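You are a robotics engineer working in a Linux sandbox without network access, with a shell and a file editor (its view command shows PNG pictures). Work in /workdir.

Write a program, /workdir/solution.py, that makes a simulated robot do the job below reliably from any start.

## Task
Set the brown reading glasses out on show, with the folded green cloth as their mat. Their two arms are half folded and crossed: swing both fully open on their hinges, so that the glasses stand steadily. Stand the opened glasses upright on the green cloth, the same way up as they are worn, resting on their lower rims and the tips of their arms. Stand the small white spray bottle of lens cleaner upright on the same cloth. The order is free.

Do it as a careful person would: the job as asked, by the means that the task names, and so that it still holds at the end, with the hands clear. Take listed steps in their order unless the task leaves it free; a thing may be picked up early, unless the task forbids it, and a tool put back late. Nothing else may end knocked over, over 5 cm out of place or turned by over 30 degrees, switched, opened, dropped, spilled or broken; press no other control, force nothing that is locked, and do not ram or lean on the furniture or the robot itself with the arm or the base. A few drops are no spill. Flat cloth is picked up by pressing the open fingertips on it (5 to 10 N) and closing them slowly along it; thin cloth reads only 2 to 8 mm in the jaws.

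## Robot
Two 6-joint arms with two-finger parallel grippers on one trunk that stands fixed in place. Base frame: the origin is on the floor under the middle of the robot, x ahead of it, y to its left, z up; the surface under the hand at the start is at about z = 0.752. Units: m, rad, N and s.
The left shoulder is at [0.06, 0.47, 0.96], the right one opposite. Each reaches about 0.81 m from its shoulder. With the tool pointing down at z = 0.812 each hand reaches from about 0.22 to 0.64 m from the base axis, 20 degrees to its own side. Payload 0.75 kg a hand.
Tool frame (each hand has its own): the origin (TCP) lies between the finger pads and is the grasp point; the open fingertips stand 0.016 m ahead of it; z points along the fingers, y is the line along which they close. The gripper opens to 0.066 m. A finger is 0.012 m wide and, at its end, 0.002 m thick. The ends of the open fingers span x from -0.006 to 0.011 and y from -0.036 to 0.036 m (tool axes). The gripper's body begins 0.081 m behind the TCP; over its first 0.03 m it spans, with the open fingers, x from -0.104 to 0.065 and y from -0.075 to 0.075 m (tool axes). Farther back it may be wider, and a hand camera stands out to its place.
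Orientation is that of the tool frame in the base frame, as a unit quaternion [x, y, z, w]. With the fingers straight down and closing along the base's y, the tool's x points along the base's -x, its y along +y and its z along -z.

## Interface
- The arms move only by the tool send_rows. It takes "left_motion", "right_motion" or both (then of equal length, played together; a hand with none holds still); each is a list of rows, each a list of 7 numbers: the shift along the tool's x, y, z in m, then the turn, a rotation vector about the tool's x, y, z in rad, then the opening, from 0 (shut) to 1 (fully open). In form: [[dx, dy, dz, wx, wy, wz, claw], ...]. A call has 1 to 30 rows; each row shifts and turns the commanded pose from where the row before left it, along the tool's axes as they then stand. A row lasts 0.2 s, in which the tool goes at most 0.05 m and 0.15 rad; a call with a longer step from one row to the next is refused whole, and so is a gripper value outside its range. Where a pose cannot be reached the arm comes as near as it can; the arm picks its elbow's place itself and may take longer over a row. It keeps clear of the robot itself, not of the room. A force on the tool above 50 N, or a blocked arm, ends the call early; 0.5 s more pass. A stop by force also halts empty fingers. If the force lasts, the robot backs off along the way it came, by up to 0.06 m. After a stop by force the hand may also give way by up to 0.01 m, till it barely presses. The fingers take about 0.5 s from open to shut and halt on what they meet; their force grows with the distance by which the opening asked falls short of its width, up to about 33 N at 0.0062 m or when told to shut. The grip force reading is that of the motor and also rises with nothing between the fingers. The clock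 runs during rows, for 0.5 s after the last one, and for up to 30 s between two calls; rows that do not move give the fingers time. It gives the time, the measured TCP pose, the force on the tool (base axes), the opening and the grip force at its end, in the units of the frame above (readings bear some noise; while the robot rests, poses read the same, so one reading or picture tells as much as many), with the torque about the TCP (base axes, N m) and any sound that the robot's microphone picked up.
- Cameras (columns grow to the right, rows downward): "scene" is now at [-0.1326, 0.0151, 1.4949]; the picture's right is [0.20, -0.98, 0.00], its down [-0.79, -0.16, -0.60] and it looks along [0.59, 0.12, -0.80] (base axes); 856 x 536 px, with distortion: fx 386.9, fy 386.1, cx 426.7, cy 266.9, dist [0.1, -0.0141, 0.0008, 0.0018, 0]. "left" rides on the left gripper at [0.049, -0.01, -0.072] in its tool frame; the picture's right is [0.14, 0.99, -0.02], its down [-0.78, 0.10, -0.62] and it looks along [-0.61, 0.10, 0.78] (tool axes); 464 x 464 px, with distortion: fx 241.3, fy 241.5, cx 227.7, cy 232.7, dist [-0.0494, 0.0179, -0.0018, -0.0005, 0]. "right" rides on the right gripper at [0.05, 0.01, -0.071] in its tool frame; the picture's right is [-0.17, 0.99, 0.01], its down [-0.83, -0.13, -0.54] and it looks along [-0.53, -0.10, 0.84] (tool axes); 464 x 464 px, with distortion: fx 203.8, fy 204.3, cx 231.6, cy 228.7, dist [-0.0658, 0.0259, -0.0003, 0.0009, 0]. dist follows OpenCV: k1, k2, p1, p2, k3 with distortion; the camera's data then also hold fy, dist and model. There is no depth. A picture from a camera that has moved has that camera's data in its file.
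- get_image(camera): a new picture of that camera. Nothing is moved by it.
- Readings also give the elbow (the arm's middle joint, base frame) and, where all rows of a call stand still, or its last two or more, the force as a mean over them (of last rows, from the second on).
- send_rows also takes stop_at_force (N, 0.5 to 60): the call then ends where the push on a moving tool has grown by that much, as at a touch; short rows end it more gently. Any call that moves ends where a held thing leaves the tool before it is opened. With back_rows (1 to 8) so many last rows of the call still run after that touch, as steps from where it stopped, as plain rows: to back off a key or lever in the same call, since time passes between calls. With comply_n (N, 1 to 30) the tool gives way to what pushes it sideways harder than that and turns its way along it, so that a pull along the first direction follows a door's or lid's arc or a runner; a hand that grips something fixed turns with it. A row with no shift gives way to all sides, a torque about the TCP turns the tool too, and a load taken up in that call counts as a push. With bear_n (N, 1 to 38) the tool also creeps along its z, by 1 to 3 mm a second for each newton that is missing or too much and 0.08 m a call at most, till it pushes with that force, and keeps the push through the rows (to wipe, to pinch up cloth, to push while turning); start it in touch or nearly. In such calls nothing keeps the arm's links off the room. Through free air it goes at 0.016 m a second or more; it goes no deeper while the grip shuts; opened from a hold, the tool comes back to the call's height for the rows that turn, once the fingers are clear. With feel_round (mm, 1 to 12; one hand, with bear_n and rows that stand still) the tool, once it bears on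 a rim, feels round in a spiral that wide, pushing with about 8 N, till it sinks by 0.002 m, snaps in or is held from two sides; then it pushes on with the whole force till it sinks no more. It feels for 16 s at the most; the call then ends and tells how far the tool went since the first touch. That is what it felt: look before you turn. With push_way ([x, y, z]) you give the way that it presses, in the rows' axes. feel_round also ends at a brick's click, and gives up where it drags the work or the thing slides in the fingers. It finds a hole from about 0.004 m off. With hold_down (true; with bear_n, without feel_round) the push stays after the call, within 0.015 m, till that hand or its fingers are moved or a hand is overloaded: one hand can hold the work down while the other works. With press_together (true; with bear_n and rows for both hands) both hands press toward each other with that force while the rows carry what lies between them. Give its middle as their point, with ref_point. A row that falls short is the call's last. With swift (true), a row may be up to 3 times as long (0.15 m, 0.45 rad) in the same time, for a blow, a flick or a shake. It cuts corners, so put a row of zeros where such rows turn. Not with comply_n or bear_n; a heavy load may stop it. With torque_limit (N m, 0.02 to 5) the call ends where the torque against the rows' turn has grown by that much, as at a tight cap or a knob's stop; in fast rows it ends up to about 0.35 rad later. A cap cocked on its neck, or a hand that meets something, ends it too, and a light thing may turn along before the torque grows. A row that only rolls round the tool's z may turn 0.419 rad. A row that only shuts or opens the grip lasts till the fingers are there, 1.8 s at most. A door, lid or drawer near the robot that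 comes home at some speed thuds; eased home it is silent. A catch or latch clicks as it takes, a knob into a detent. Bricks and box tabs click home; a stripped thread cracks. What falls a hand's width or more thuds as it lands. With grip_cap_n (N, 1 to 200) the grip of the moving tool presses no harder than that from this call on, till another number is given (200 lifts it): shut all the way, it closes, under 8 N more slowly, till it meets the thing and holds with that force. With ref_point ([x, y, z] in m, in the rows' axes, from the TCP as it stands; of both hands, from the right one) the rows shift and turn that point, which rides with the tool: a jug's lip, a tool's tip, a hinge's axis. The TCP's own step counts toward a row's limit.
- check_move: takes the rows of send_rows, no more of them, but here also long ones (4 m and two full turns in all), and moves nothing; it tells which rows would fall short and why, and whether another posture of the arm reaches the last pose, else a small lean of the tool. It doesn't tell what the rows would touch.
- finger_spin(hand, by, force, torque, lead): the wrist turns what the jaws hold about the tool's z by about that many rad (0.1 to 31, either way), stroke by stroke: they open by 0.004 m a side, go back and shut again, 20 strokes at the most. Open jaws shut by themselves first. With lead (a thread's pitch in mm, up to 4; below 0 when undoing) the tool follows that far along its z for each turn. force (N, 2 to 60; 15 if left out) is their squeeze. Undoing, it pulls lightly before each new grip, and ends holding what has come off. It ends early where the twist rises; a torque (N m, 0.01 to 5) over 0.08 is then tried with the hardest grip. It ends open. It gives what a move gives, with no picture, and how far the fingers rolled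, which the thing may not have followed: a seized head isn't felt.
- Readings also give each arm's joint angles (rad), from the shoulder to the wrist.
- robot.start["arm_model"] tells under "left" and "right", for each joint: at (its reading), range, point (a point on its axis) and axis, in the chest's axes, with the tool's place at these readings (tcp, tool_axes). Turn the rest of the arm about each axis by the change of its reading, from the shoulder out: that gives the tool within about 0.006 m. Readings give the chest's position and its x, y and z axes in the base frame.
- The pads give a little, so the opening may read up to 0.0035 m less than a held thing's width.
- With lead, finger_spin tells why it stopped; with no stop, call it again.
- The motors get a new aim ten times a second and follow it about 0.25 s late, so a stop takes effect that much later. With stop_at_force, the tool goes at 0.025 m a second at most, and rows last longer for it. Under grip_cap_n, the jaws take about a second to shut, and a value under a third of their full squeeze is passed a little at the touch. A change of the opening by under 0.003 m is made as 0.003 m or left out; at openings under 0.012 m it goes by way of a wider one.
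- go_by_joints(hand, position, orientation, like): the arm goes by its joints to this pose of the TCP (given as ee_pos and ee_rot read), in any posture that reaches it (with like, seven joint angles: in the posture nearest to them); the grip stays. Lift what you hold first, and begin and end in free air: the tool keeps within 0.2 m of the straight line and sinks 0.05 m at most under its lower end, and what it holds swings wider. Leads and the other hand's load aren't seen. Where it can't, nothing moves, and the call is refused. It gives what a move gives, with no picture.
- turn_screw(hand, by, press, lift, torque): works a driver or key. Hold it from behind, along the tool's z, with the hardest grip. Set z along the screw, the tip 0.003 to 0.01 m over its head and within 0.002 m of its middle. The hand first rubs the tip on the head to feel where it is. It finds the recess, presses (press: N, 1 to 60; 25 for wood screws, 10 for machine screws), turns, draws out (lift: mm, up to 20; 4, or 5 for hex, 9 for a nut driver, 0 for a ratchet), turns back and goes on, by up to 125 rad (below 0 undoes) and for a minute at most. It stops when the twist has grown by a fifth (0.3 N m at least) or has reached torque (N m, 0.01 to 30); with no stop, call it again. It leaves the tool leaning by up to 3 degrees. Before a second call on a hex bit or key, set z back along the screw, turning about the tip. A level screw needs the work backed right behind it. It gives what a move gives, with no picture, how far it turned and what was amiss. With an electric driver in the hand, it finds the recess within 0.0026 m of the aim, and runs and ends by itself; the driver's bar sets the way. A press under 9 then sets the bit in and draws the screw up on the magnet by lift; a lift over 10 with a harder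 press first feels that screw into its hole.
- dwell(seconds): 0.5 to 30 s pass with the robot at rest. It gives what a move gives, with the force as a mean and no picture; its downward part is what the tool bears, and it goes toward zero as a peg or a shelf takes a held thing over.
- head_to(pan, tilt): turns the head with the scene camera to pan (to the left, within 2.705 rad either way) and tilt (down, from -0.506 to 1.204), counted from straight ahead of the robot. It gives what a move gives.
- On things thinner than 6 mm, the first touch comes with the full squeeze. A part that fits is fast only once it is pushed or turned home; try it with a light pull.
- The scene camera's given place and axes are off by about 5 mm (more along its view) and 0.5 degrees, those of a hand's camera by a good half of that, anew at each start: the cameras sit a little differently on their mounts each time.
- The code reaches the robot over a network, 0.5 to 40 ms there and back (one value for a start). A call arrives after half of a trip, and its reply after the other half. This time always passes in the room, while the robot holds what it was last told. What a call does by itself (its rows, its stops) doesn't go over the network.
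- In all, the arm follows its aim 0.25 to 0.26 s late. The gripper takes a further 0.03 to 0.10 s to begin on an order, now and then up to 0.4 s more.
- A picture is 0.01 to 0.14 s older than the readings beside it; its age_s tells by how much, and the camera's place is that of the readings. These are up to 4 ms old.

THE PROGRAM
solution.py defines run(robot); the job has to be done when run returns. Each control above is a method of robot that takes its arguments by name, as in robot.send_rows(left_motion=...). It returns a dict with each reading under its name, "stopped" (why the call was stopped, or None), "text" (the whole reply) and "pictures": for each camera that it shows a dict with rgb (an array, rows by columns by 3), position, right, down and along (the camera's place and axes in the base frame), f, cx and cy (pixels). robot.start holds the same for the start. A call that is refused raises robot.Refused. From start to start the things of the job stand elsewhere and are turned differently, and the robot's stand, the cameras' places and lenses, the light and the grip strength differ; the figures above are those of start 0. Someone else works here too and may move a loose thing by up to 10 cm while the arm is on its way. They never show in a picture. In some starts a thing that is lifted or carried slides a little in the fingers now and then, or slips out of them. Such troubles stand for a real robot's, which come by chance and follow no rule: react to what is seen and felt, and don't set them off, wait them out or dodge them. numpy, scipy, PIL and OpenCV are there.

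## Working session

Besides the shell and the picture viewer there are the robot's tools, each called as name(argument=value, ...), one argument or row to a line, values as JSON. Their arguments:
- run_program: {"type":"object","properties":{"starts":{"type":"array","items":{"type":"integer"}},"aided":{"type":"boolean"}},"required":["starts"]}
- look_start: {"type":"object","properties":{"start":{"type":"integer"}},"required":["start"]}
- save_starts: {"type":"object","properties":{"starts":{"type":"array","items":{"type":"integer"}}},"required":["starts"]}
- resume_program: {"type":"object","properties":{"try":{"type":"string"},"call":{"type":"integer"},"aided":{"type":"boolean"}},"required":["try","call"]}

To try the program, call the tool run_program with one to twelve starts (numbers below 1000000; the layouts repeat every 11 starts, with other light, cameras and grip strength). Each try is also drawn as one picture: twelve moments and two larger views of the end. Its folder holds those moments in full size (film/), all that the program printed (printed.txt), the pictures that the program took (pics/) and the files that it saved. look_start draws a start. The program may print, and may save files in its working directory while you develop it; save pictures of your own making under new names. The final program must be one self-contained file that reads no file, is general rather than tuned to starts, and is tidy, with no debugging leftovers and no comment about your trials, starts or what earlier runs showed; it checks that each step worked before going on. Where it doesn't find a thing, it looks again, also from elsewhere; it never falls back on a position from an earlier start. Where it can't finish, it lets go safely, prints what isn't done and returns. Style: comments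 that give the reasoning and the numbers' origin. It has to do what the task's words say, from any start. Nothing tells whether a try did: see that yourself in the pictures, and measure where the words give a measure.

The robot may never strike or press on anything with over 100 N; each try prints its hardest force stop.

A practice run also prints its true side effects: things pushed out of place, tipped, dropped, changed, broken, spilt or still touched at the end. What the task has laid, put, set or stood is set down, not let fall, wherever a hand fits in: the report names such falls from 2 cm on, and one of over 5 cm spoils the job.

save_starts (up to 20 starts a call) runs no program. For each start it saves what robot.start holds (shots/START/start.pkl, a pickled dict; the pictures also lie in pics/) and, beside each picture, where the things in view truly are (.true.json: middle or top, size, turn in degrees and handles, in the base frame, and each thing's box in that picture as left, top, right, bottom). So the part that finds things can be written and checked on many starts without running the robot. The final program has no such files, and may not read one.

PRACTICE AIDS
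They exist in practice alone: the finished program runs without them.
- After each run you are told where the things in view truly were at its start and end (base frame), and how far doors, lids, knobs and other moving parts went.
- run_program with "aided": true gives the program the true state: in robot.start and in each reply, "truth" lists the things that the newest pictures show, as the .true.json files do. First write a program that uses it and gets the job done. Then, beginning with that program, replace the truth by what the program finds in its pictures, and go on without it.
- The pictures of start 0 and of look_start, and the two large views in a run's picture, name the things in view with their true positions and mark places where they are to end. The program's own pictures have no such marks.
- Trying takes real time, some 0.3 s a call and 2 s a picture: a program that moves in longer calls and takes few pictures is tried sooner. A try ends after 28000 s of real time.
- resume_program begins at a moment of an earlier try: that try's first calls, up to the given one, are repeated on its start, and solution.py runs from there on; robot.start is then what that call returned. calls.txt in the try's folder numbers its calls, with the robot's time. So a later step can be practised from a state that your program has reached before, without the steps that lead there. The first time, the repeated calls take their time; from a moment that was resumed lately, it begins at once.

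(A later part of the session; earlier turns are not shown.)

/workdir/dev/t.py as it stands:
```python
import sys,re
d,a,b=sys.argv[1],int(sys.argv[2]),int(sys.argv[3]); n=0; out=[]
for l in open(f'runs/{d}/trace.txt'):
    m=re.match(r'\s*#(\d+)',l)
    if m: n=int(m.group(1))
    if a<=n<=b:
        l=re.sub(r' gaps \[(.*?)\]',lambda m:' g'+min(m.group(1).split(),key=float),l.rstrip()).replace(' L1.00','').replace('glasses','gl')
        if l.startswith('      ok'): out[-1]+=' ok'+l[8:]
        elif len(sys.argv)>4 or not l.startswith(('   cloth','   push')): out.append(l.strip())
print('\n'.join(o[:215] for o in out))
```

```bash
cd /workdir && python3 dev/t.py 035_start328 72 118 | cut -c1-260; awk '($1>=90 && $1<=120)' runs/035_start328/moves.txt | cut -c1-150; grep -m4 '!!' runs/035_start328/trace.txt; cat dev/p4_arms.py
```

```text
#72 l:gl sup 0.67 seen 1.00 sur 1.9 [0.63 0.69 0.63] g65.5 ok [307 188 759 117 -0 1 131 0 1] err [-1.8 -1.1 3.5 -0.3 -0.3 -0.2 -1.1 0.1 -0.4] fold [-0.0 1.1]
#72 l:cloth sup 0.47 seen 0.88 sur 1.8 [0.47] g65.5 ok [286 185 743 -153 0 -0 100] err [0.5 -0.9 4.9 -0.1 0.1 -0.1 -0.2]
#72 t=151 pick_up bottle
grasp left z [-0.14 0.48 -0.87] x [0.25 -0.83 -0.50]
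#75 l:bottle sup 0.71 seen 1.00 sur 1.0 [0.64 0.72 0.64] g65.5 ok [485 152 744 -165 0 0 100] err [-2.0 -1.3 3.9 0.0 0.3 0.0 -0.2]
#77 l:bottle sup 0.73 seen 1.00 sur 0.8 L0.73 [0.68 0.72 0.68] g65.5 ok [485 152 744 -163 0 0 100] err [-2.3 -1.1 3.7 0.0 0.4 0.0 -0.2]
#83 l:bottle sup 0.70 seen 1.00 sur 1.1 L0.74 [0.63 0.71 0.66] g57.0
#86 t=176 stand_on_cloth bottle left
#98 l:bottle sup 0.75 seen 0.61 sur 1.6 L0.90 [0.68 0.67 0.74] g30.6 ok [284 184 770 -14 1 -0 100] err [2.0 -2.1 1.7 0.0 1.2 1.0 0.0]
#100 !! ["right hand out of reach, approached as far as the arm can: row 7 (row 7: the arm would meet the robot's body; short by 0.008 m and 0.017 rad)"]
Setback: the right hand fell short of its aim
#100 t=201 free_hands
#101 l:bottle sup 0.76 seen 0.60 sur 0.4 L0.84 [0.72 0.67 0.73] g30.6 ok [285 184 770 -12 1 -0 100] err [2.7 -2.4 1.8 0.0 1.1 1.0 0.0]
#102 !! ["right hand out of reach, approached as far as the arm can: row 1 (row 1: the arm would meet the robot's body; short by 0.047 m and 0.087 rad)"]
#102 t=202 let_go bottle left
#108 t=211 find bottle
#109 !! ["right hand out of reach, approached as far as the arm can: row 1 (row 1: the arm would meet the robot's body; short by 0.037 m and 0.07 rad)"]
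Setback: the right hand fell short of its aim
#110 t=215 free_hands
#110 t=215 find bottle
#111 !! ["right hand out of reach, approached as far as the arm can: row 3 (row 3: the arm would meet the robot's body; short by 0.033 m and 0.035 rad)"]
#112 !! ["right hand out of reach, approached as far as the arm can: row 13 (row 13: the arm would meet the robot's body; short by 0.013 m and 0.035 rad)"]
Setback: the right hand fell short of its aim
#112 t=219 free_hands
#114 !! ["right hand out of reach, approached as far as the arm can: row 1 (row 1: the arm would meet the robot's body; short by 0.049 m and 0.052 rad)"]
Setback: the right hand fell short of its aim
#114 t=221 free_hands
#116 !! ["right hand out of reach, approached as far as the arm can: row 1 (row 1: the arm would meet the robot's body; short by 0.037 m and 0.0 rad)"]
Setback: the right hand fell short of its aim
#116 t=222 free_hands
#118 !! ["right hand out of reach, approached as far as the arm can: row 1 (row 1: the arm would meet the robot's body; short by 0.036 m and 0.017 rad)"]
Setback: the right hand fell short of its aim
#118 t=224 free_hands
90 182.5 left 4 [0.3202, 0.0377, 0.8294] [1.169, 0.506, 0.0, 1.758, -0.679, 0.6, 1.278] F [-4.7, 14.8, 2.8] gap 0.0308 12.5 other 0.0655
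91 183.8 left 4 [0.2723, 0.0466, 0.8268] [1.307, 0.515, 0.0, 1.754, -0.712, 0.815, 1.691] F [5.2, -15.4, -8.4] gap 0.0308 12.8 other 0.0655
92 185.7 left 4 [0.2431, 0.0904, 0.8273] [1.365, 0.445, 0.0, 1.881, -0.702, 0.902, 1.951] F [2.8, -15.7, -8.6] gap 0.0306 15.8 other 0.0655
93 187.0 left 4 [0.2424, 0.1487, 0.8287] [1.332, 0.346, 0.0, 2.053, -0.698, 0.904, 2.114] F [2.8, -14.0, -9.6] gap 0.0306 16.0 other 0.0655
94 188.3 left 4 [0.2523, 0.1607, 0.8264] [1.279, 0.41, 0.0, 1.948, -0.578, 1.058, 2.286] F [-4.6, 13.7, 2.1] gap 0.0306 15.7 other 0.0655
95 189.7 left 4 [0.2675, 0.1695, 0.8232] [1.194, 0.483, 0.0, 1.827, -0.459, 1.194, 2.45] F [-5.6, 13.4, 2.1] gap 0.0306 15.8 other 0.0655
96 190.8 left 3 [0.2768, 0.1767, 0.8233] [1.122, 0.525, 0.0, 1.747, -0.365, 1.286, 2.574] F [-6.2, 13.1, 2.2] gap 0.0306 15.8 other 0.0655
97 192.1 left 3 [0.2851, 0.1839, 0.8215] [1.051, 0.564, 0.0, 1.681, -0.276, 1.361, 2.717] F [-7.7, 13.2, 2.2] gap 0.0306 15.1 other 0.0655
99 199.1 right 30 [0.1339, 0.0583, 1.0545] [1.669, 0.387, 0.0, 1.227, -0.71, 1.283, 1.634] F [1.2, -15.1, -2.6] gap 0.0655 0.0 other 0.0306
100 201.0 right 12 [-0.0337, 0.1187, 1.0211] [1.981, 0.613, 0.0, 1.056, -0.916, 1.22, 2.065] F [9.1, -18.7, -2.5] gap 0.0655 0.0 other 0.0306
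102 202.2 right 10 [-0.0338, 0.1189, 1.0213] [1.981, 0.614, 0.0, 1.054, -0.916, 1.22, 2.065] F [8.8, -19.8, -3.2] gap 0.0655 0.1 other 0.0306
103 203.1 left 2 [0.2851, 0.1839, 0.8114] [1.047, 0.585, 0.0, 1.682, -0.272, 1.339, 2.728] F [1.3, -3.9, 4.8] gap 0.0306 16.3 other 0.0655
104 203.8 left 1 [0.285, 0.1838, 0.8112] [1.047, 0.586, 0.0, 1.682, -0.272, 1.337, 2.728] F [1.7, -2.0, -1.7] gap 0.0306 15.7 other 0.0655
105 205.2 left 4 [0.2853, 0.184, 0.8113] [1.047, 0.586, 0.0, 1.682, -0.272, 1.337, 2.73] F [1.0, -0.4, -1.0] gap 0.0315 3.1 other 0.0655
106 207.3 left 8 [0.285, 0.1839, 0.8113] [1.047, 0.586, 0.0, 1.682, -0.272, 1.337, 2.728] F [-3.6, 6.8, -1.4] gap 0.0435 0.1 other 0.0655
107 209.1 left 1 [0.2849, 0.1838, 0.8112] [1.047, 0.586, 0.0, 1.682, -0.271, 1.337, 2.728] F [1.3, -1.8, -0.9] gap 0.0614 0.1 other 0.0655
108 211.0 left 7 [0.2842, 0.1385, 0.8888] [1.094, 0.564, 0.0, 1.421, -0.241, 1.627, 2.697] F [-0.9, 2.8, -8.4] gap 0.0614 0.1 other 0.0655
109 211.8 right 30 [-0.0338, 0.119, 1.0213] [1.981, 0.614, 0.0, 1.054, -0.916, 1.22, 2.065] F [8.1, -19.0, -2.8] gap 0.0655 0.0 other 0.0614
110 214.8 right 12 [-0.0192, -0.0044, 0.9054] [1.991, 0.283, 0.0, 1.965, -1.126, 0.712, 2.494] F [-6.8, 13.4, -4.3] gap 0.0655 0.1 other 0.0614
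111 216.1 right 30 [-0.0924, 0.0728, 0.911] [2.087, 0.536, 0.0, 1.597, -1.208, 0.81, 2.548] F [8.6, -12.8, 2.9] gap 0.0655 0.0 other 0.0614
112 219.2 right 18 [0.0191, -0.0598, 0.8632] [1.801, 0.145, 0.0, 2.302, -1.374, 0.278, 2.548] F [-6.0, 11.8, -2.2] gap 0.0653 0.0 other 0.0614
113 220.0 right 1 [0.0191, -0.0599, 0.8629] [1.798, 0.145, 0.0, 2.304, -1.381, 0.272, 2.553] F [-5.6, 11.2, -1.8] gap 0.0653 0.1 other 0.0614
114 220.7 right 16 [0.0191, -0.0599, 0.8629] [1.798, 0.145, 0.0, 2.304, -1.381, 0.272, 2.553] F [-6.3, 11.3, -0.5] gap 0.0653 0.1 other 0.0614
115 221.4 right 1 [0.0191, -0.0599, 0.8629] [1.798, 0.145, 0.0, 2.304, -1.381, 0.272, 2.553] F [-5.7, 11.1, -1.5] gap 0.0653 0.0 other 0.0614
116 222.2 right 8 [0.0191, -0.0599, 0.8629] [1.798, 0.145, 0.0, 2.304, -1.381, 0.272, 2.553] F [-5.2, 10.3, -0.9] gap 0.0651 0.1 other 0.0614
117 222.9 right 1 [0.0191, -0.0599, 0.8629] [1.798, 0.145, 0.0, 2.304, -1.381, 0.272, 2.553] F [-4.7, 11.2, -1.3] gap 0.0651 0.1 other 0.0614
118 223.6 right 8 [0.0191, -0.0599, 0.8629] [1.798, 0.145, 0.0, 2.304, -1.381, 0.272, 2.553] F [-5.9, 10.5, -1.4] gap 0.0651 0.0 other 0.0614
119 224.4 right 1 [0.0191, -0.0599, 0.8629] [1.798, 0.145, 0.0, 2.304, -1.381, 0.272, 2.553] F [-5.1, 10.3, -1.4] gap 0.0651 0.1 other 0.0614
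120 225.1 right 8 [0.0191, -0.0599, 0.8629] [1.798, 0.145, 0.0, 2.304, -1.381, 0.272, 2.553] F [-5.8, 10.9, -1.2] gap 0.0651 0.1 other 0.0614
#100 !! ["right hand out of reach, approached as far as the arm can: row 7 (row 7: the arm would meet the robot's body; short by 0.008 m and 0.017 rad)"]
#102 !! ["right hand out of reach, approached as far as the arm can: row 1 (row 1: the arm would meet the robot's body; short by 0.047 m and 0.087 rad)"]
#109 !! ["right hand out of reach, approached as far as the arm can: row 1 (row 1: the arm would meet the robot's body; short by 0.037 m and 0.07 rad)"]
#111 !! ["right hand out of reach, approached as far as the arm can: row 3 (row 3: the arm would meet the robot's body; short by 0.033 m and 0.035 rad)"]

# ---------------------------------------------------------------- moving

class Setback(Exception):
    """A step did not work out; the job looks at how things stand and goes on from there."""


# Friction leaves each joint short of its command by about this much (from the readings).
DEAD_BAND = np.array([0.0025, 0.019, 0.007, 0.003, 0.003, 0.003])
MOST_LEAD = DEAD_BAND + 0.012  # allows for more friction, yet presses only lightly on whatever blocks a hand


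class Arms:
    """Moves the hands to true poses, making up for the believed offsets and for friction."""

    def __init__(self, robot):
        self.robot = robot
        self.read(robot.start)
        self.belief = Belief(self.joints)
        self.aim = {hand: self.reading(hand) for hand in HANDS}  # the joint angles that the motors strive for
        self.opening = {hand: FULL_GAP for hand in HANDS}
        # How each hand's camera sits, and what it sees past its open fingers.
        self.cameras = {hand: View(hand, robot.start["pictures"][hand], self.joints, self.tools, self.opening)
                        for hand in HANDS}
        self.sights = {hand: self.cameras[hand].clear_sight() for hand in HANDS}

    def read(self, reply):
        self.reply = reply
        self.tools = {h: pose_of(reply[h + "_ee_pos"], Rotation.from_quat(reply[h + "_ee_rot"]).as_matrix())
                      for h in HANDS}
        self.joints = {h: np.delete(reply[h + "_joint angles"], 2) * JOINT_SIGNS[h] for h in HANDS}
        self.gaps = {h: reply[h + "_finger_gap"] for h in HANDS}

    def reading(self, hand):
        """The joint angles that go with the tool's pose as it is read."""
        return joints_for(hand, self.tools[hand])

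    def true_joints(self, hand):
        return self.belief.true_joints(hand, self.joints[hand])

    def true_tool(self, hand):
        return self.belief.correction(hand, self.joints[hand]) @ self.tools[hand]

    def room(self, hand, poses):
        """The joints' room at true poses; below 0 they can't be taken."""
        return joint_room(joints_for(hand, poses) - self.belief[hand][:6])

    def picture(self, camera):
        picture = self.robot.get_image(camera=camera)["pictures"][camera]
        view = View(camera, picture, self.joints, self.tools, self.gaps)
        self.belief.begin(view)
        return view

    def turn_head(self, pan, tilt):
        self.read(self.robot.head_to(pan=pan, tilt=tilt))

    def send(self, hand, rows, **options):
        for first in range(0, len(rows), 30):
            try:
                self.read(self.robot.send_rows(**{hand + "_motion": rows[first:first + 30]}, **options))
            except self.robot.Refused as refusal:
                raise Setback(f"a move was refused: {refusal}") from refusal
            if self.reply["stopped"]:
                self.aim[hand] = self.reading(hand)
                raise Setback(f"the {hand} hand was stopped: {self.reply['stopped']}")

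    def rows_to(self, hand, aim):
        """Rows that take a hand's command on to these joint angles."""
        start = tool_at(hand, self.aim[hand])
        poses = line(start, tool_at(hand, aim), 0.048, 0.145)  # just within a row's limits
        steps = [inverse(a) @ b for a, b in zip([start] + poses, poses)]
        self.aim[hand] = aim
        return [[*step[:3, 3].tolist(), *vector_of(step[:3, :3]).tolist(), self.opening[hand] / FULL_GAP] for step in steps]

    def play(self, hand, path, opening=None):
        """Go through these true joint angles, each joint's command leading it by its dead band."""
        if opening is not None:
            self.opening[hand] = opening
        start = resting = self.reading(hand)
        lead, rows = np.clip(self.aim[hand] - start, -MOST_LEAD, MOST_LEAD), []
        for true in path:
            q = 2 * true - self.belief.true_joints(hand, true)
            way = np.sign(q - resting) * (abs(q - resting) > 0.002)
            # A joint that goes on a little the same way keeps the lead that it has shown to need.
            needed = np.where(abs(q - start) < 0.03, np.maximum(way * lead, DEAD_BAND), DEAD_BAND)
            lead, resting = np.where(way, way * needed, lead), np.where(way, q, resting)
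            rows += self.rows_to(hand, resting + lead)
        self.send(hand, rows)
        miss = inverse(self.tools[hand]) @ tool_at(hand, self.aim[hand])
        if np.linalg.norm(miss[:3, 3]) > 0.045 or np.linalg.norm(vector_of(miss[:3, :3])) > 0.2:
            raise Setback(f"the {hand} hand fell short of its aim")
        lag = resting - self.reading(hand)
        if abs(resting - start)[:3].max() > 0.15 and abs(lag).max() < 0.03:
            self.aim[hand] -= lag  # after a long move, a small lag is a change of sag and not a strain in the joints

    def ease(self, hand):
        """Take back the lead, under which a hand would creep on by some millimetres."""
        lead = np.clip(self.aim[hand] - self.reading(hand), -DEAD_BAND, DEAD_BAND)
        self.send(hand, self.rows_to(hand, self.aim[hand] - lead))

    def follow(self, hand, poses, opening=None):
        self.play(hand, joints_for(hand, poses), opening)

    def straight(self, hand, pose, step=0.015, opening=None, within=None):
        """Go straight to a pose; with `within`, correct until the fingers are that near to it."""
        self.follow(hand, line(self.true_tool(hand), pose, step), opening)
        for _ in range(3 if within else 0):
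            if np.linalg.norm((self.true_tool(hand) - pose)[:3, 3]) > within:
                self.follow(hand, [pose, pose])

    def grip(self, hand, openings, **options):
        """Take the fingers through these openings, one to a row."""
        self.opening[hand] = float(openings[-1])
        self.send(hand, [[0.0] * 6 + [float(gap) / FULL_GAP] for gap in openings], **options)
```

View /workdir/runs/035_start328/film.png

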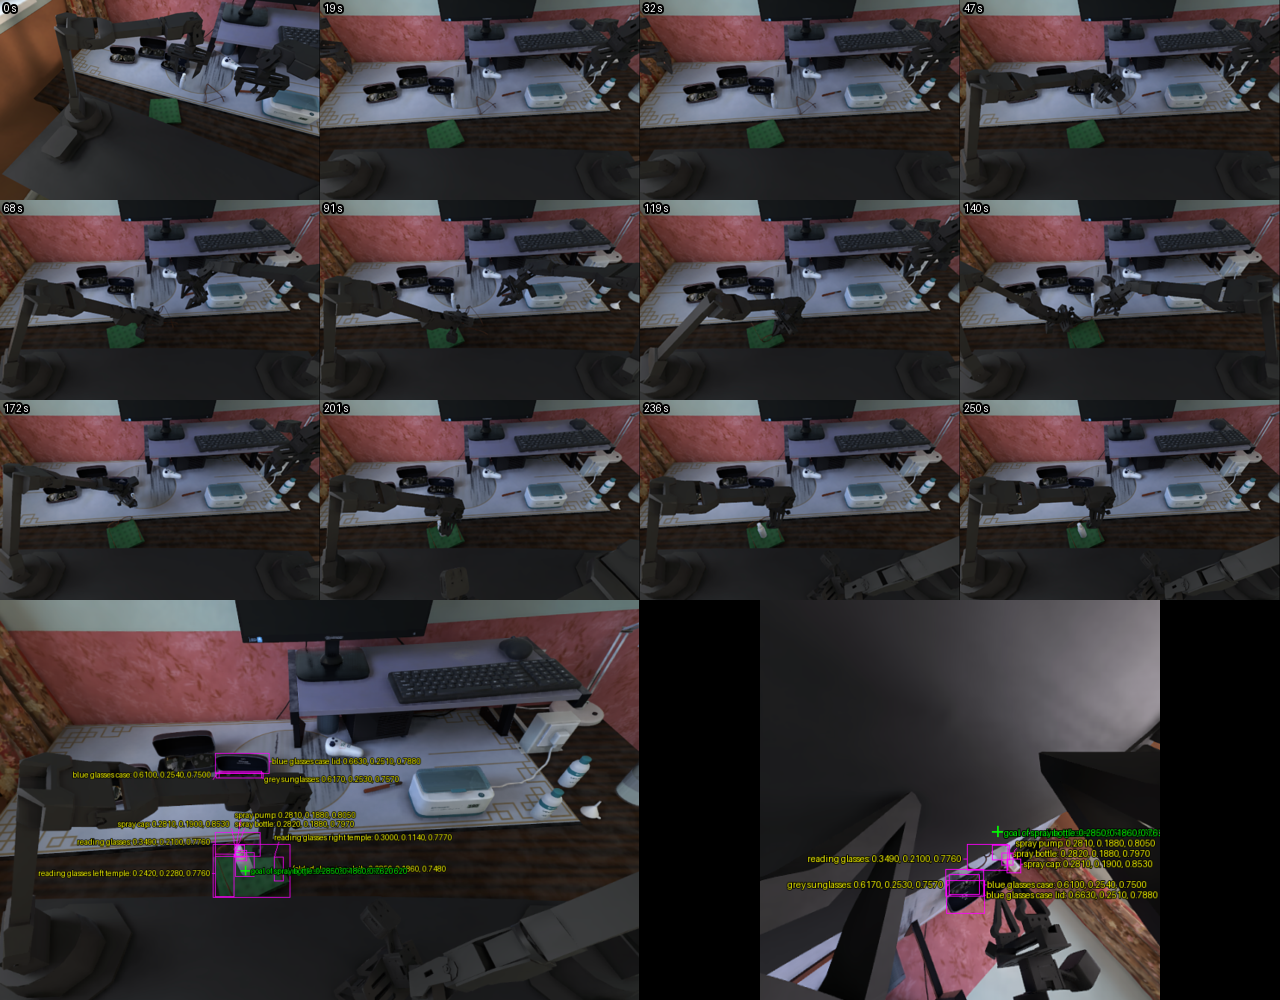

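```bash
cd /workdir && grep -h '!!' runs/0[12]*/trace.txt runs/03[0-4]*/trace.txt | sed -E 's/#[0-9]+ //; s/[0-9]+(\.[0-9]+)?/N/g' | cut -c1-230 | sort | uniq -c | sort -rn | head -20; grep -n 'out of reach' runs/0[12]*/trace.txt runs/03[0-4]*/trace.txt | cut -c1-260 | head -12; sed -n 1,330p dev/p3_see.py
```

```text
     13 !! ["left hand out of reach, approached as far as the arm can: row N (row N: the arm would meet the robot's body; short by N m and N rad)"]
      4 !! ['the left forearm leant on something, up to N N']
      2 !! ['left hand out of reach, approached as far as the arm can: row N (row N: joint N at its end (N is at the shoulder); short by N m and N rad)']
      2 !! ['heard: thud']
      1 !! ['stopped in row N (right hand): the held thing left the tool; the commanded pose is now the measured one']
      1 !! ['stopped in row N (left hand): the force on the tool passed its limit at N N (the readings are from after the stop); the commanded pose is now the measured one']
      1 !! ['heard: thud, thud', 'stopped in row N (left hand): the force on the tool passed its limit at N N (the readings are from after the stop); the commanded pose is now the measured one']
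      1 !! ["left hand out of reach, approached as far as the arm can: row N (row N: the arm can't take that pose from this posture; short by N m and N rad)", 'the left forearm leant on something, up to N N']
runs/014_start9/trace.txt:34:#85 !! ["left hand out of reach, approached as far as the arm can: row 7 (row 7: the arm would meet the robot's body; short by 0.008 m and 0.052 rad)"]
runs/016_start0/trace.txt:33:#148 !! ["left hand out of reach, approached as far as the arm can: row 1 (row 1: the arm would meet the robot's body; short by 0.005 m and 0.017 rad)"]
runs/016_start0/trace.txt:34:#150 !! ["left hand out of reach, approached as far as the arm can: row 1 (row 1: the arm would meet the robot's body; short by 0.018 m and 0.017 rad)"]
runs/016_start0/trace.txt:35:#151 !! ["left hand out of reach, approached as far as the arm can: row 1 (row 1: the arm would meet the robot's body; short by 0.019 m and 0.0 rad)"]
runs/016_start0/trace.txt:36:#152 !! ["left hand out of reach, approached as far as the arm can: row 1 (row 1: the arm would meet the robot's body; short by 0.017 m and 0.0 rad)"]
runs/016_start0/trace.txt:37:#153 !! ["left hand out of reach, approached as far as the arm can: row 1 (row 1: the arm would meet the robot's body; short by 0.018 m and 0.0 rad)"]
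runs/016_start0/trace.txt:38:#164 !! ["left hand out of reach, approached as far as the arm can: row 5 (row 5: the arm would meet the robot's body; short by 0.005 m and 0.105 rad)"]
runs/016_start9/trace.txt:33:#163 !! ["left hand out of reach, approached as far as the arm can: row 3 (row 3: the arm would meet the robot's body; short by 0.003 m and 0.0 rad)"]
runs/016_start9/trace.txt:34:#165 !! ["left hand out of reach, approached as far as the arm can: row 1 (row 1: the arm would meet the robot's body; short by 0.019 m and 0.017 rad)"]
runs/016_start9/trace.txt:35:#166 !! ["left hand out of reach, approached as far as the arm can: row 1 (row 1: the arm would meet the robot's body; short by 0.011 m and 0.017 rad)"]
runs/016_start9/trace.txt:36:#167 !! ["left hand out of reach, approached as far as the arm can: row 1 (row 1: the arm would meet the robot's body; short by 0.011 m and 0.017 rad)"]
runs/016_start9/trace.txt:37:#168 !! ["left hand out of reach, approached as far as the arm can: row 1 (row 1: the arm would meet the robot's body; short by 0.011 m and 0.017 rad)"]

# ---------------------------------------------------------------- pictures

PLATFORM_EDGE, PLATFORM_TOP, PLATFORM_UNDERSIDE = 0.18, 0.835, 0.765  # the robot's own plate, as its cameras see it
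SEARCH_STEP = 0.011  # about four pixels of the scene camera
FINEST_WIRE = 1.4  # pixels
BINS = 8  # line directions told apart in the evidence maps


def blur(image, sigma):
    return cv2.GaussianBlur(image, (0, 0), sigma)


def slid(image, du, dv):
    """The image as read at an offset of (du, dv) pixels."""
    return cv2.warpAffine(image, np.float32([[1, 0, du], [0, 1, dv]]), image.shape[1::-1],
                          flags=cv2.INTER_LINEAR | cv2.WARP_INVERSE_MAP, borderMode=cv2.BORDER_REPLICATE)


def flanks(image, distance):
    """For each line direction: the image read on either side of the line."""
    for angle in np.arange(BINS) * np.pi / BINS:
        du, dv = -np.sin(angle) * distance, np.cos(angle) * distance
        yield slid(image, du, dv), slid(image, -du, -dv)


def squashed(maps, half):
    """Keep what is line-like, not spot-like, and scale it to 0..1 (0.5 at `half`)."""
    maps = np.maximum(np.array(maps), 0)
    maps = np.maximum(maps - 0.5 * np.roll(maps, BINS // 2, axis=0), 0)
    return maps / (maps + np.float32(half))


class View:
    """An undistorted picture, with the state of the arms when it was taken."""

    def __init__(self, camera, picture, joints, tools, gaps):
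        self.camera, self.joints, self.tools, self.gaps = camera, joints, tools, gaps
        self.focal = np.array([picture["f"], picture.get("fy", picture["f"])])
        self.middle = np.array([picture["cx"], picture["cy"]])
        matrix = np.array([[self.focal[0], 0, self.middle[0]], [0, self.focal[1], self.middle[1]], [0, 0, 1]])
        rgb = np.ascontiguousarray(picture["rgb"])
        self.height, self.width = rgb.shape[:2]
        u, v = cv2.initUndistortRectifyMap(matrix, np.array(picture.get("dist", np.zeros(5)), float), None,
                                           matrix, (self.width, self.height), cv2.CV_32FC1)
        self.rgb = cv2.remap(rgb, u, v, cv2.INTER_CUBIC, borderMode=cv2.BORDER_REPLICATE)
        # In logarithms, brightness and colour cast drop out of differences; 12 tames the grain in the dark.
        self.log = np.log(self.rgb.astype(np.float32) + 12)
        red, green, blue = blur(self.log, 0.6).transpose(2, 0, 1)
        self.green = green - np.maximum(red, blue)
        self.white = (red + green) / 2  # the desk mat is bluish, so blue is left out
        self.bright = np.percentile(self.white, 95)
        axes = np.column_stack([picture["right"], picture["down"], picture["along"]])
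        self.given = pose_of(picture["position"], Rotation.from_matrix(axes).as_matrix())
        self.clear = ((u > 2) & (v > 2) & (u < self.width - 3) & (v < self.height - 3)).astype(np.uint8)
        self.clear[[0, -1]] = self.clear[:, [0, -1]] = 0
        if camera in HANDS:
            self.mount = inverse(tools[camera]) @ self.given
            for corners in finger_corners(gaps[camera]):
                self.blank(apply(inverse(self.mount), corners))

    def pixels(self, points):
        """Pixels of points given in the camera's axes."""
        return points[..., :2] / np.maximum(points[..., 2:], 0.005) * self.focal + self.middle

    def cells(self, pixels):
        """Row and column indices; what is outside the picture falls on its blank border."""
        return (np.clip(pixels[..., 1] + 0.5, 0, self.height - 1).astype(int),
                np.clip(pixels[..., 0] + 0.5, 0, self.width - 1).astype(int))

    def shows(self, points):
        """Whether points, given in the camera's axes, fall on the clear part of the picture."""
        return self.clear[self.cells(self.pixels(points))] > 0

    def clear_sight(self):
        """The line of sight, in tool axes, that is farthest from the fingers and the picture's edge."""
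        rows, columns = np.indices(self.clear.shape)
        rays = unit(np.dstack([(np.dstack([columns, rows]) - self.middle) / self.focal, np.ones(rows.shape)]))
        rays = rays @ self.mount[:3, :3].T
        coarse = rays[::8, ::8].reshape(-1, 3)
        room, _ = cKDTree(rays[self.clear == 0][::5]).query(coarse)
        return coarse[np.argmax(room + 0.5 * coarse[:, 2])]  # rather along the fingers than across them

    def on_level(self, eye, pixels, height):
        """Where the rays of these pixels meet a level plane."""
        rays = np.column_stack([(pixels - self.middle) / self.focal, np.ones(len(pixels))]) @ eye[:3, :3].T
        return eye[:3, 3] + rays * ((height - eye[2, 3]) / np.minimum(rays[:, 2:], -1e-3))

    def blank(self, points):
        cv2.fillConvexPoly(self.clear, cv2.convexHull(self.pixels(points).round().astype(np.int32)), 0)

    def mask_robot(self, eye, true_joints):
        """Blank out what the robot's plate hides, and any arm that does not carry this camera."""
        for hand in set(HANDS) - {self.camera}:
            tool = tool_at(hand, true_joints[hand])
            for corners in finger_corners(self.gaps[hand]):
                self.blank(apply(inverse(eye) @ tool, corners))
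            for *centre, radius in moved_balls(inverse(eye), arm_balls(hand, tool, self.gaps[hand])[FINGER_BALLS:]):
                if centre[2] > radius:
                    cv2.circle(self.clear, tuple(int(c) for c in self.pixels(np.array(centre))),
                               int(radius / centre[2] * self.focal[0]), 0, -1)
        if eye[2, 3] > PLATFORM_TOP:
            grid = np.indices((self.width, self.height)).T.reshape(-1, 2)
            hidden = self.on_level(eye, grid, PLATFORM_TOP)[:, 0] < PLATFORM_EDGE + 0.005
            self.clear[hidden.reshape(self.clear.shape)] = 0


# ---------------------------------------------------------------- the things' shapes
# A thing's state is x, y, z of its foot, yaw, pitch, roll, size, and for the glasses the
# two fold angles. Outlines are in the thing's own axes and were triangulated from hand
# camera pictures. Each gives points, their tangents and the number of their part.

POSE, SIZE, FOLDS = slice(6), 6, slice(7, None)
ANY_FOLD = 40 * DEG  # half the hinges' range


def strokes(*curves):
    """Join polylines, each given with its part's number, into one outline."""
    return (np.vstack([c for c, _ in curves]), np.vstack([unit(np.gradient(c, axis=0)) for c, _ in curves]),
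            np.concatenate([np.full(len(c), part) for c, part in curves]))


def state_pose(state):
    return pose_of(state[:3], rot_z(state[3]) @ rot_y(state[4]) @ rot_x(state[5]))


def pose_state(pose, near):
    """Place and angles of a pose, each angle within half a turn of those of the state `near`."""
    m = pose[:3, :3]
    angles = np.array([np.arctan2(m[1, 0], m[0, 0]), -np.arcsin(np.clip(m[2, 0], -1, 1)),
                       np.arctan2(m[2, 1], m[2, 2])])
    return np.r_[pose[:3, 3], near[3:6] + wrap(angles - near[3:6])]


class Shape:
    """SIZES and YAWS set the grid of a search; EXTRA is the usual size (and folds) of the thing.

    FEET are the discs (x, y, z, radius) on which it is to stand in the end, and PINCHED
    are points that come to lie midway between the pads when it is gripped."""
    WIRE = 0.0  # the breadth of the outline itself
    PLAIN = 0.35  # the mean evidence that a true outline has at the least

    def likeness(self, view, eye, state):
        """How well (0..1) the colours within the outline suit the thing."""
        return 1.0

    def shortlist(self, view, eye, states, slack):
        """Those of many states, each good to `slack` pixels, that are worth a closer look."""
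        return states

    @staticmethod
    def colours(view, eye, state, points, image):
        """The image's values at those of the thing's points that are in sight."""
        cells = view.cells(view.pixels(apply(inverse(eye) @ state_pose(state), points * state[6])))
        seen = view.clear[cells] > 0
        return image[cells][seen] if seen.any() else 0 * image[cells]

    def outline_from(self, eye, state):
        return self.outline(apply(inverse(state_pose(state)), eye[:3, 3]) / state[6])

    def mishaps(self, state):
        """Other states in which a knock or a fall may leave the thing."""
        return []

    def bent(self, states, points, parts):
        return points[None]

    def placed(self, states, points, parts):
        """Outline points in the base frame, for each of many states."""
        turns = Rotation.from_euler("ZYX", states[:, 3:6]).as_matrix() * states[:, 6, None, None]
        return self.bent(states, points, parts) @ turns.transpose(0, 2, 1) + states[:, None, :3]


class Glasses(Shape):
    """The unit is the distance of the hinges; x runs to the left hinge, y back along the arms.

    Parts: 0 the front, 1 the left arm, 2 the right arm. A fold of 0 is fully open."""
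    name = "glasses"
    HINGE = np.array([0.5, -0.3, 0.231])
    GRASP = np.array([0.0, -0.378, 0.235])  # the bridge
    MIDDLE = np.array([0.0, 0.1, 0.15])
    PINCHED = GRASP + [[0.1, 0, 0], [-0.1, 0, 0], [0, 0, -0.12]]
    FEET = np.array([[0.27, -0.365, 0, 0], [-0.27, -0.365, 0, 0], [0.472, 0.69, 0, 0], [-0.472, 0.69, 0, 0]])
    SIDES = {1: 1, 2: -1}
    WIRE = 0.003
    SIZES, YAWS = (0.121, 0.131, 0.141), 36
    EXTRA, EXTRA_SIGMA = [0.131, 38 * DEG, 38 * DEG], [0.012, 5 * DEG, 5 * DEG]
    # Along an arm from its hinge: length, inward curve and drop.
    ARM = np.array([[0, -0.002, 0.003], [0.42, -0.001, 0.024], [0.65, 0.004, 0.037], [0.73, 0.008, 0.047],
                    [0.8, 0.013, 0.07], [0.86, 0.019, 0.106], [0.92, 0.024, 0.151], [0.99, 0.029, 0.211]])

    def arm_points(self, part, lengths):
        """Points of an open arm at these lengths from its hinge."""
        inward, drop = (np.interp(lengths, self.ARM[:, 0], self.ARM[:, k]) for k in (1, 2))
        return (self.HINGE + np.column_stack([-inward, lengths, -drop])) * [self.SIDES[part], 1, 1]

    def outline(self, eye=None):
        t = np.linspace(0, 2 * np.pi, 28, endpoint=False)
        r = 1 - 0.021 * np.sin(2 * t) - 0.005 * np.cos(3 * t) + 0.043 * np.sin(3 * t) - 0.011 * np.cos(4 * t)
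        x, z = 0.199 * r * np.cos(t), 0.157 * r * np.sin(t)
        rim = np.column_stack([0.272 + x, -0.363 + 0.092 * x + 0.024 * z, 0.165 + z])
        u = np.linspace(-1, 1, 4)
        bridge = np.column_stack([0.05 * u, -0.387 + 0.006 * u * u, 0.236 - 0.013 * u * u])
        lengths = np.linspace(0.04, 0.98, 30)
        return strokes((rim, 0), (rim * [-1, 1, 1], 0), (bridge, 0),
                       (self.arm_points(1, lengths), 1), (self.arm_points(2, lengths), 2))

    def balls(self, state):
        points, _, parts = (a[::4] for a in self.outline())
        return np.column_stack([self.bent(state[None], points, parts)[0] * state[6], np.full(len(points), 0.005)])

    def mishaps(self, state):
        return [np.r_[state[:7], folds] for folds in itertools.product(np.array([5, 35, 65]) * DEG, repeat=2)]

    def likeness(self, view, eye, state):
        """Folded flat, the outline would fit any bundle of stripes."""
        return float(state[FOLDS].max() < 88 * DEG and state[FOLDS].sum() < 150 * DEG)

    def bent(self, states, points, parts):
        side = np.array([0, 1, -1])[parts]
        folds = np.maximum(states[:, FOLDS], -4 * DEG)  # the hinges stop at 0; the rest allows for errors
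        angle = np.column_stack([np.zeros(len(states)), folds * [1, -1]])
        cos, sin = np.cos(angle)[:, parts], np.sin(angle)[:, parts]
        x, y = points[:, 0] - side * self.HINGE[0], points[:, 1] - self.HINGE[1]
        return np.stack([cos * x - sin * y + side * self.HINGE[0], sin * x + cos * y + self.HINGE[1],
                         np.broadcast_to(points[:, 2], cos.shape)], axis=-1)

    def evidence(self, view, width):
        """Thin lines that are browner than both their sides."""
        log = blur(view.log, 0.55 + 0.17 * width)

        def ridges(image):
            return np.array([image - (a + b) / 2 - 0.35 * abs(a - b) for a, b in flanks(image, 1.3 + width)])

        if view.camera == "scene":  # from afar the wire shows little colour, so its darkness has to count
            return squashed(ridges(log[..., 0] - 1.15 * log[..., 1]), 0.08)
        # Being darker than mat and cloth, or lighter than the wood, mainly backs up the colour.
        # It earns a little by itself on the light mat, where a sheen can leave the thin arms grey.
        brown, light = np.maximum(ridges(log @ np.float32([1, -0.6, -0.4])), 0), log.mean(axis=2)
        most = 3 * brown + np.float32(0.08) * (blur(view.white, 5) > view.bright - 0.5)
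        return squashed(brown + np.clip(np.maximum(ridges(light), ridges(-light)), 0, most), 0.2)


class Bottle(Shape):
    """Round about z, in m at size 1. Parts: 0 and 1 the two sides, 2 the ends."""
    name = "bottle"
    # Height and radius up the body and shoulder, the pump's collar and the cap.
    PROFILES = ([(0.004, 0.016), (0.056, 0.016), (0.062, 0.0148), (0.067, 0.012)],
                [(0.074, 0.0117), (0.084, 0.0117)], [(0.09, 0.0092), (0.108, 0.0088)])
    RADIUS, HEIGHT = 0.016, 0.11
    MIDDLE, FEET = UP * 0.05, np.array([[0, 0, 0, RADIUS]])
    GRASP, PUMP = UP * 0.045, UP * 0.08  # the grasp is above the centre of mass
    PINCHED = np.outer([0, 0.09], UP)
    PLAIN = 0.54  # stripes on the desk mat and bottles of other makes earn up to 0.5
    SIZES, YAWS, EXTRA, EXTRA_SIGMA = (1.0,), 1, [1.0], [0.03]

    def balls(self, state):
        return np.array([[0, 0, z, r] for z, r in ((0.014, 0.018), (0.035, 0.018), (0.056, 0.018),
                                                   (0.08, 0.014), (0.101, 0.012))]) * state[6]

    def mishaps(self, state):
        return [state + [0, 0, self.RADIUS * state[6], yaw, 0, np.pi / 2, 0] for yaw in np.arange(0, 360, 15) * DEG]

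    def outline(self, eye):
        toward = heading(eye)
        curves = []
        for part, side in enumerate((1, -1)):
            for profile in map(np.array, self.PROFILES):
                z = np.linspace(profile[0, 0], profile[-1, 0], int(np.ptp(profile[:, 0]) / 0.003) + 1)
                r = np.interp(z, *profile.T)
                # The angle round the axis at which the line of sight grazes the surface.
                graze = (r + np.gradient(r, z) * (eye[2] - z)) / np.hypot(eye[0], eye[1])
                keep = abs(graze) < 0.7
                angle = toward + side * np.arccos(np.clip(graze, -1, 1))
                if keep.sum() > 1:
                    curves.append((np.column_stack([r * np.cos(angle), r * np.sin(angle), z])[keep], part))
        for z, r, facing, count in ((0.0012, 0.0152, eye[2] < 0, 10), (0.1095, 0.0084, eye[2] > self.HEIGHT, 7)):
            angle = toward + np.pi * facing + np.linspace(-1.2, 1.2, count)
            curves.append((np.column_stack([r * np.cos(angle), r * np.sin(angle), np.full(count, z)]), 2))
        return strokes(*curves)

    def shortlist(self, view, eye, states, slack):
        """The cap is light even in shadow, and lighter than its surroundings."""
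        glint = np.minimum(view.white - view.bright + 0.35, view.white - blur(view.white, 6 * slack) - 0.2)
        glint = cv2.dilate(glint, np.ones((2 * slack + 1,) * 2, np.uint8))
        cells = view.cells(view.pixels(apply(inverse(eye), self.placed(states, UP[None] * self.HEIGHT, None)[:, 0])))
        return states[(glint[cells] > 0) | (view.clear[cells] == 0)]

    def likeness(self, view, eye, state):
        """Light, smooth inside, rather lighter than both its sides, and lightest on top, where the lamps shine on it."""
        toward = heading(apply(inverse(state_pose(state)), eye[:3, 3]))
        across = np.array([-np.sin(toward), np.cos(toward), 0])
        heights = np.r_[np.linspace(0.008, 0.056, 10), 0.078, 0.094, 0.1, 0.105]
        radii = np.interp(heights, *np.vstack(self.PROFILES).T)

        def whiteness(offsets):
            return self.colours(view, eye, state, np.outer(heights, UP) + np.outer(offsets, across), view.white)

        inside = np.concatenate([whiteness(share * radii) for share in (-0.45, 0, 0.45)])
        level = np.median(inside)
        stands_out = min(np.clip((level - whiteness(side * (radii + 0.006))) / 0.15, -1, 1).mean() for side in (1, -1))
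        top = self.colours(view, eye, state, grid_of((-0.004, 0, 0.004), (-0.004, 0, 0.004), [0.109]), view.white).max()
        telling = 0 < top < np.log(255) and abs(state[5]) < 1  # in sight, not burnt out, and facing up
        return (np.clip(2 - (view.bright - level) / 0.4, 0, 1) * np.clip(1.5 - np.abs(inside - level).mean() / 0.25, 0, 1)
                * (0.75 + 0.25 * stands_out) * (np.clip((top - level) / 0.2, 0, 1) if telling else 0.8))

    def evidence(self, view, width):
        """Edges of brightness or tint: in shadow the bottle is no lighter than the desk mat."""
        light = blur(view.log.mean(axis=2), 0.8)
        tint = blur(view.log[..., 2] - view.log[..., :2].mean(axis=2), 1.2)
        return squashed([np.hypot(a - b, 1.5 * (c - d))
                         for (a, b), (c, d) in zip(flanks(light, 1.0), flanks(tint, 1.3))], 0.06)


class Cloth(Shape):
    """In m at size 1, with y along its longer side. All of its outline is part 0."""
    name = "cloth"
    CORNERS = np.array([[-79, 82, 8], [75.5, 82.5, 11], [80, -61, 12], [60, -85, 7], [-79.5, -72, 10],
                        [-79, 78, 1], [74, 76, 1], [75, -66, 1], [-79, -66, 1]]) / 1000
    TOP_LAYER = np.array([[-78, 80], [75, 81], [78, -62], [-78, -69]]) / 1000  # the lower layers stick out
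    TOP, MIDDLE = 0.0135, UP * 0.01
    SIZES, YAWS, EXTRA, EXTRA_SIGMA = (0.85, 1.0, 1.15), 24, [1.0], [0.1]

    def outline(self, eye):
        shadow = (self.CORNERS[:, :2] - eye[:2]) / (eye[2] - self.CORNERS[:, 2:])
        hull = self.CORNERS[cv2.convexHull(shadow.astype(np.float32), returnPoints=False).ravel()]
        return strokes(*[(a + (b - a) * np.linspace(0.06, 0.94, 20)[:, None], 0)
                         for a, b in zip(hull, np.roll(hull, 1, axis=0)) if np.linalg.norm(b - a) > 0.06])

    def likeness(self, view, eye, state):
```

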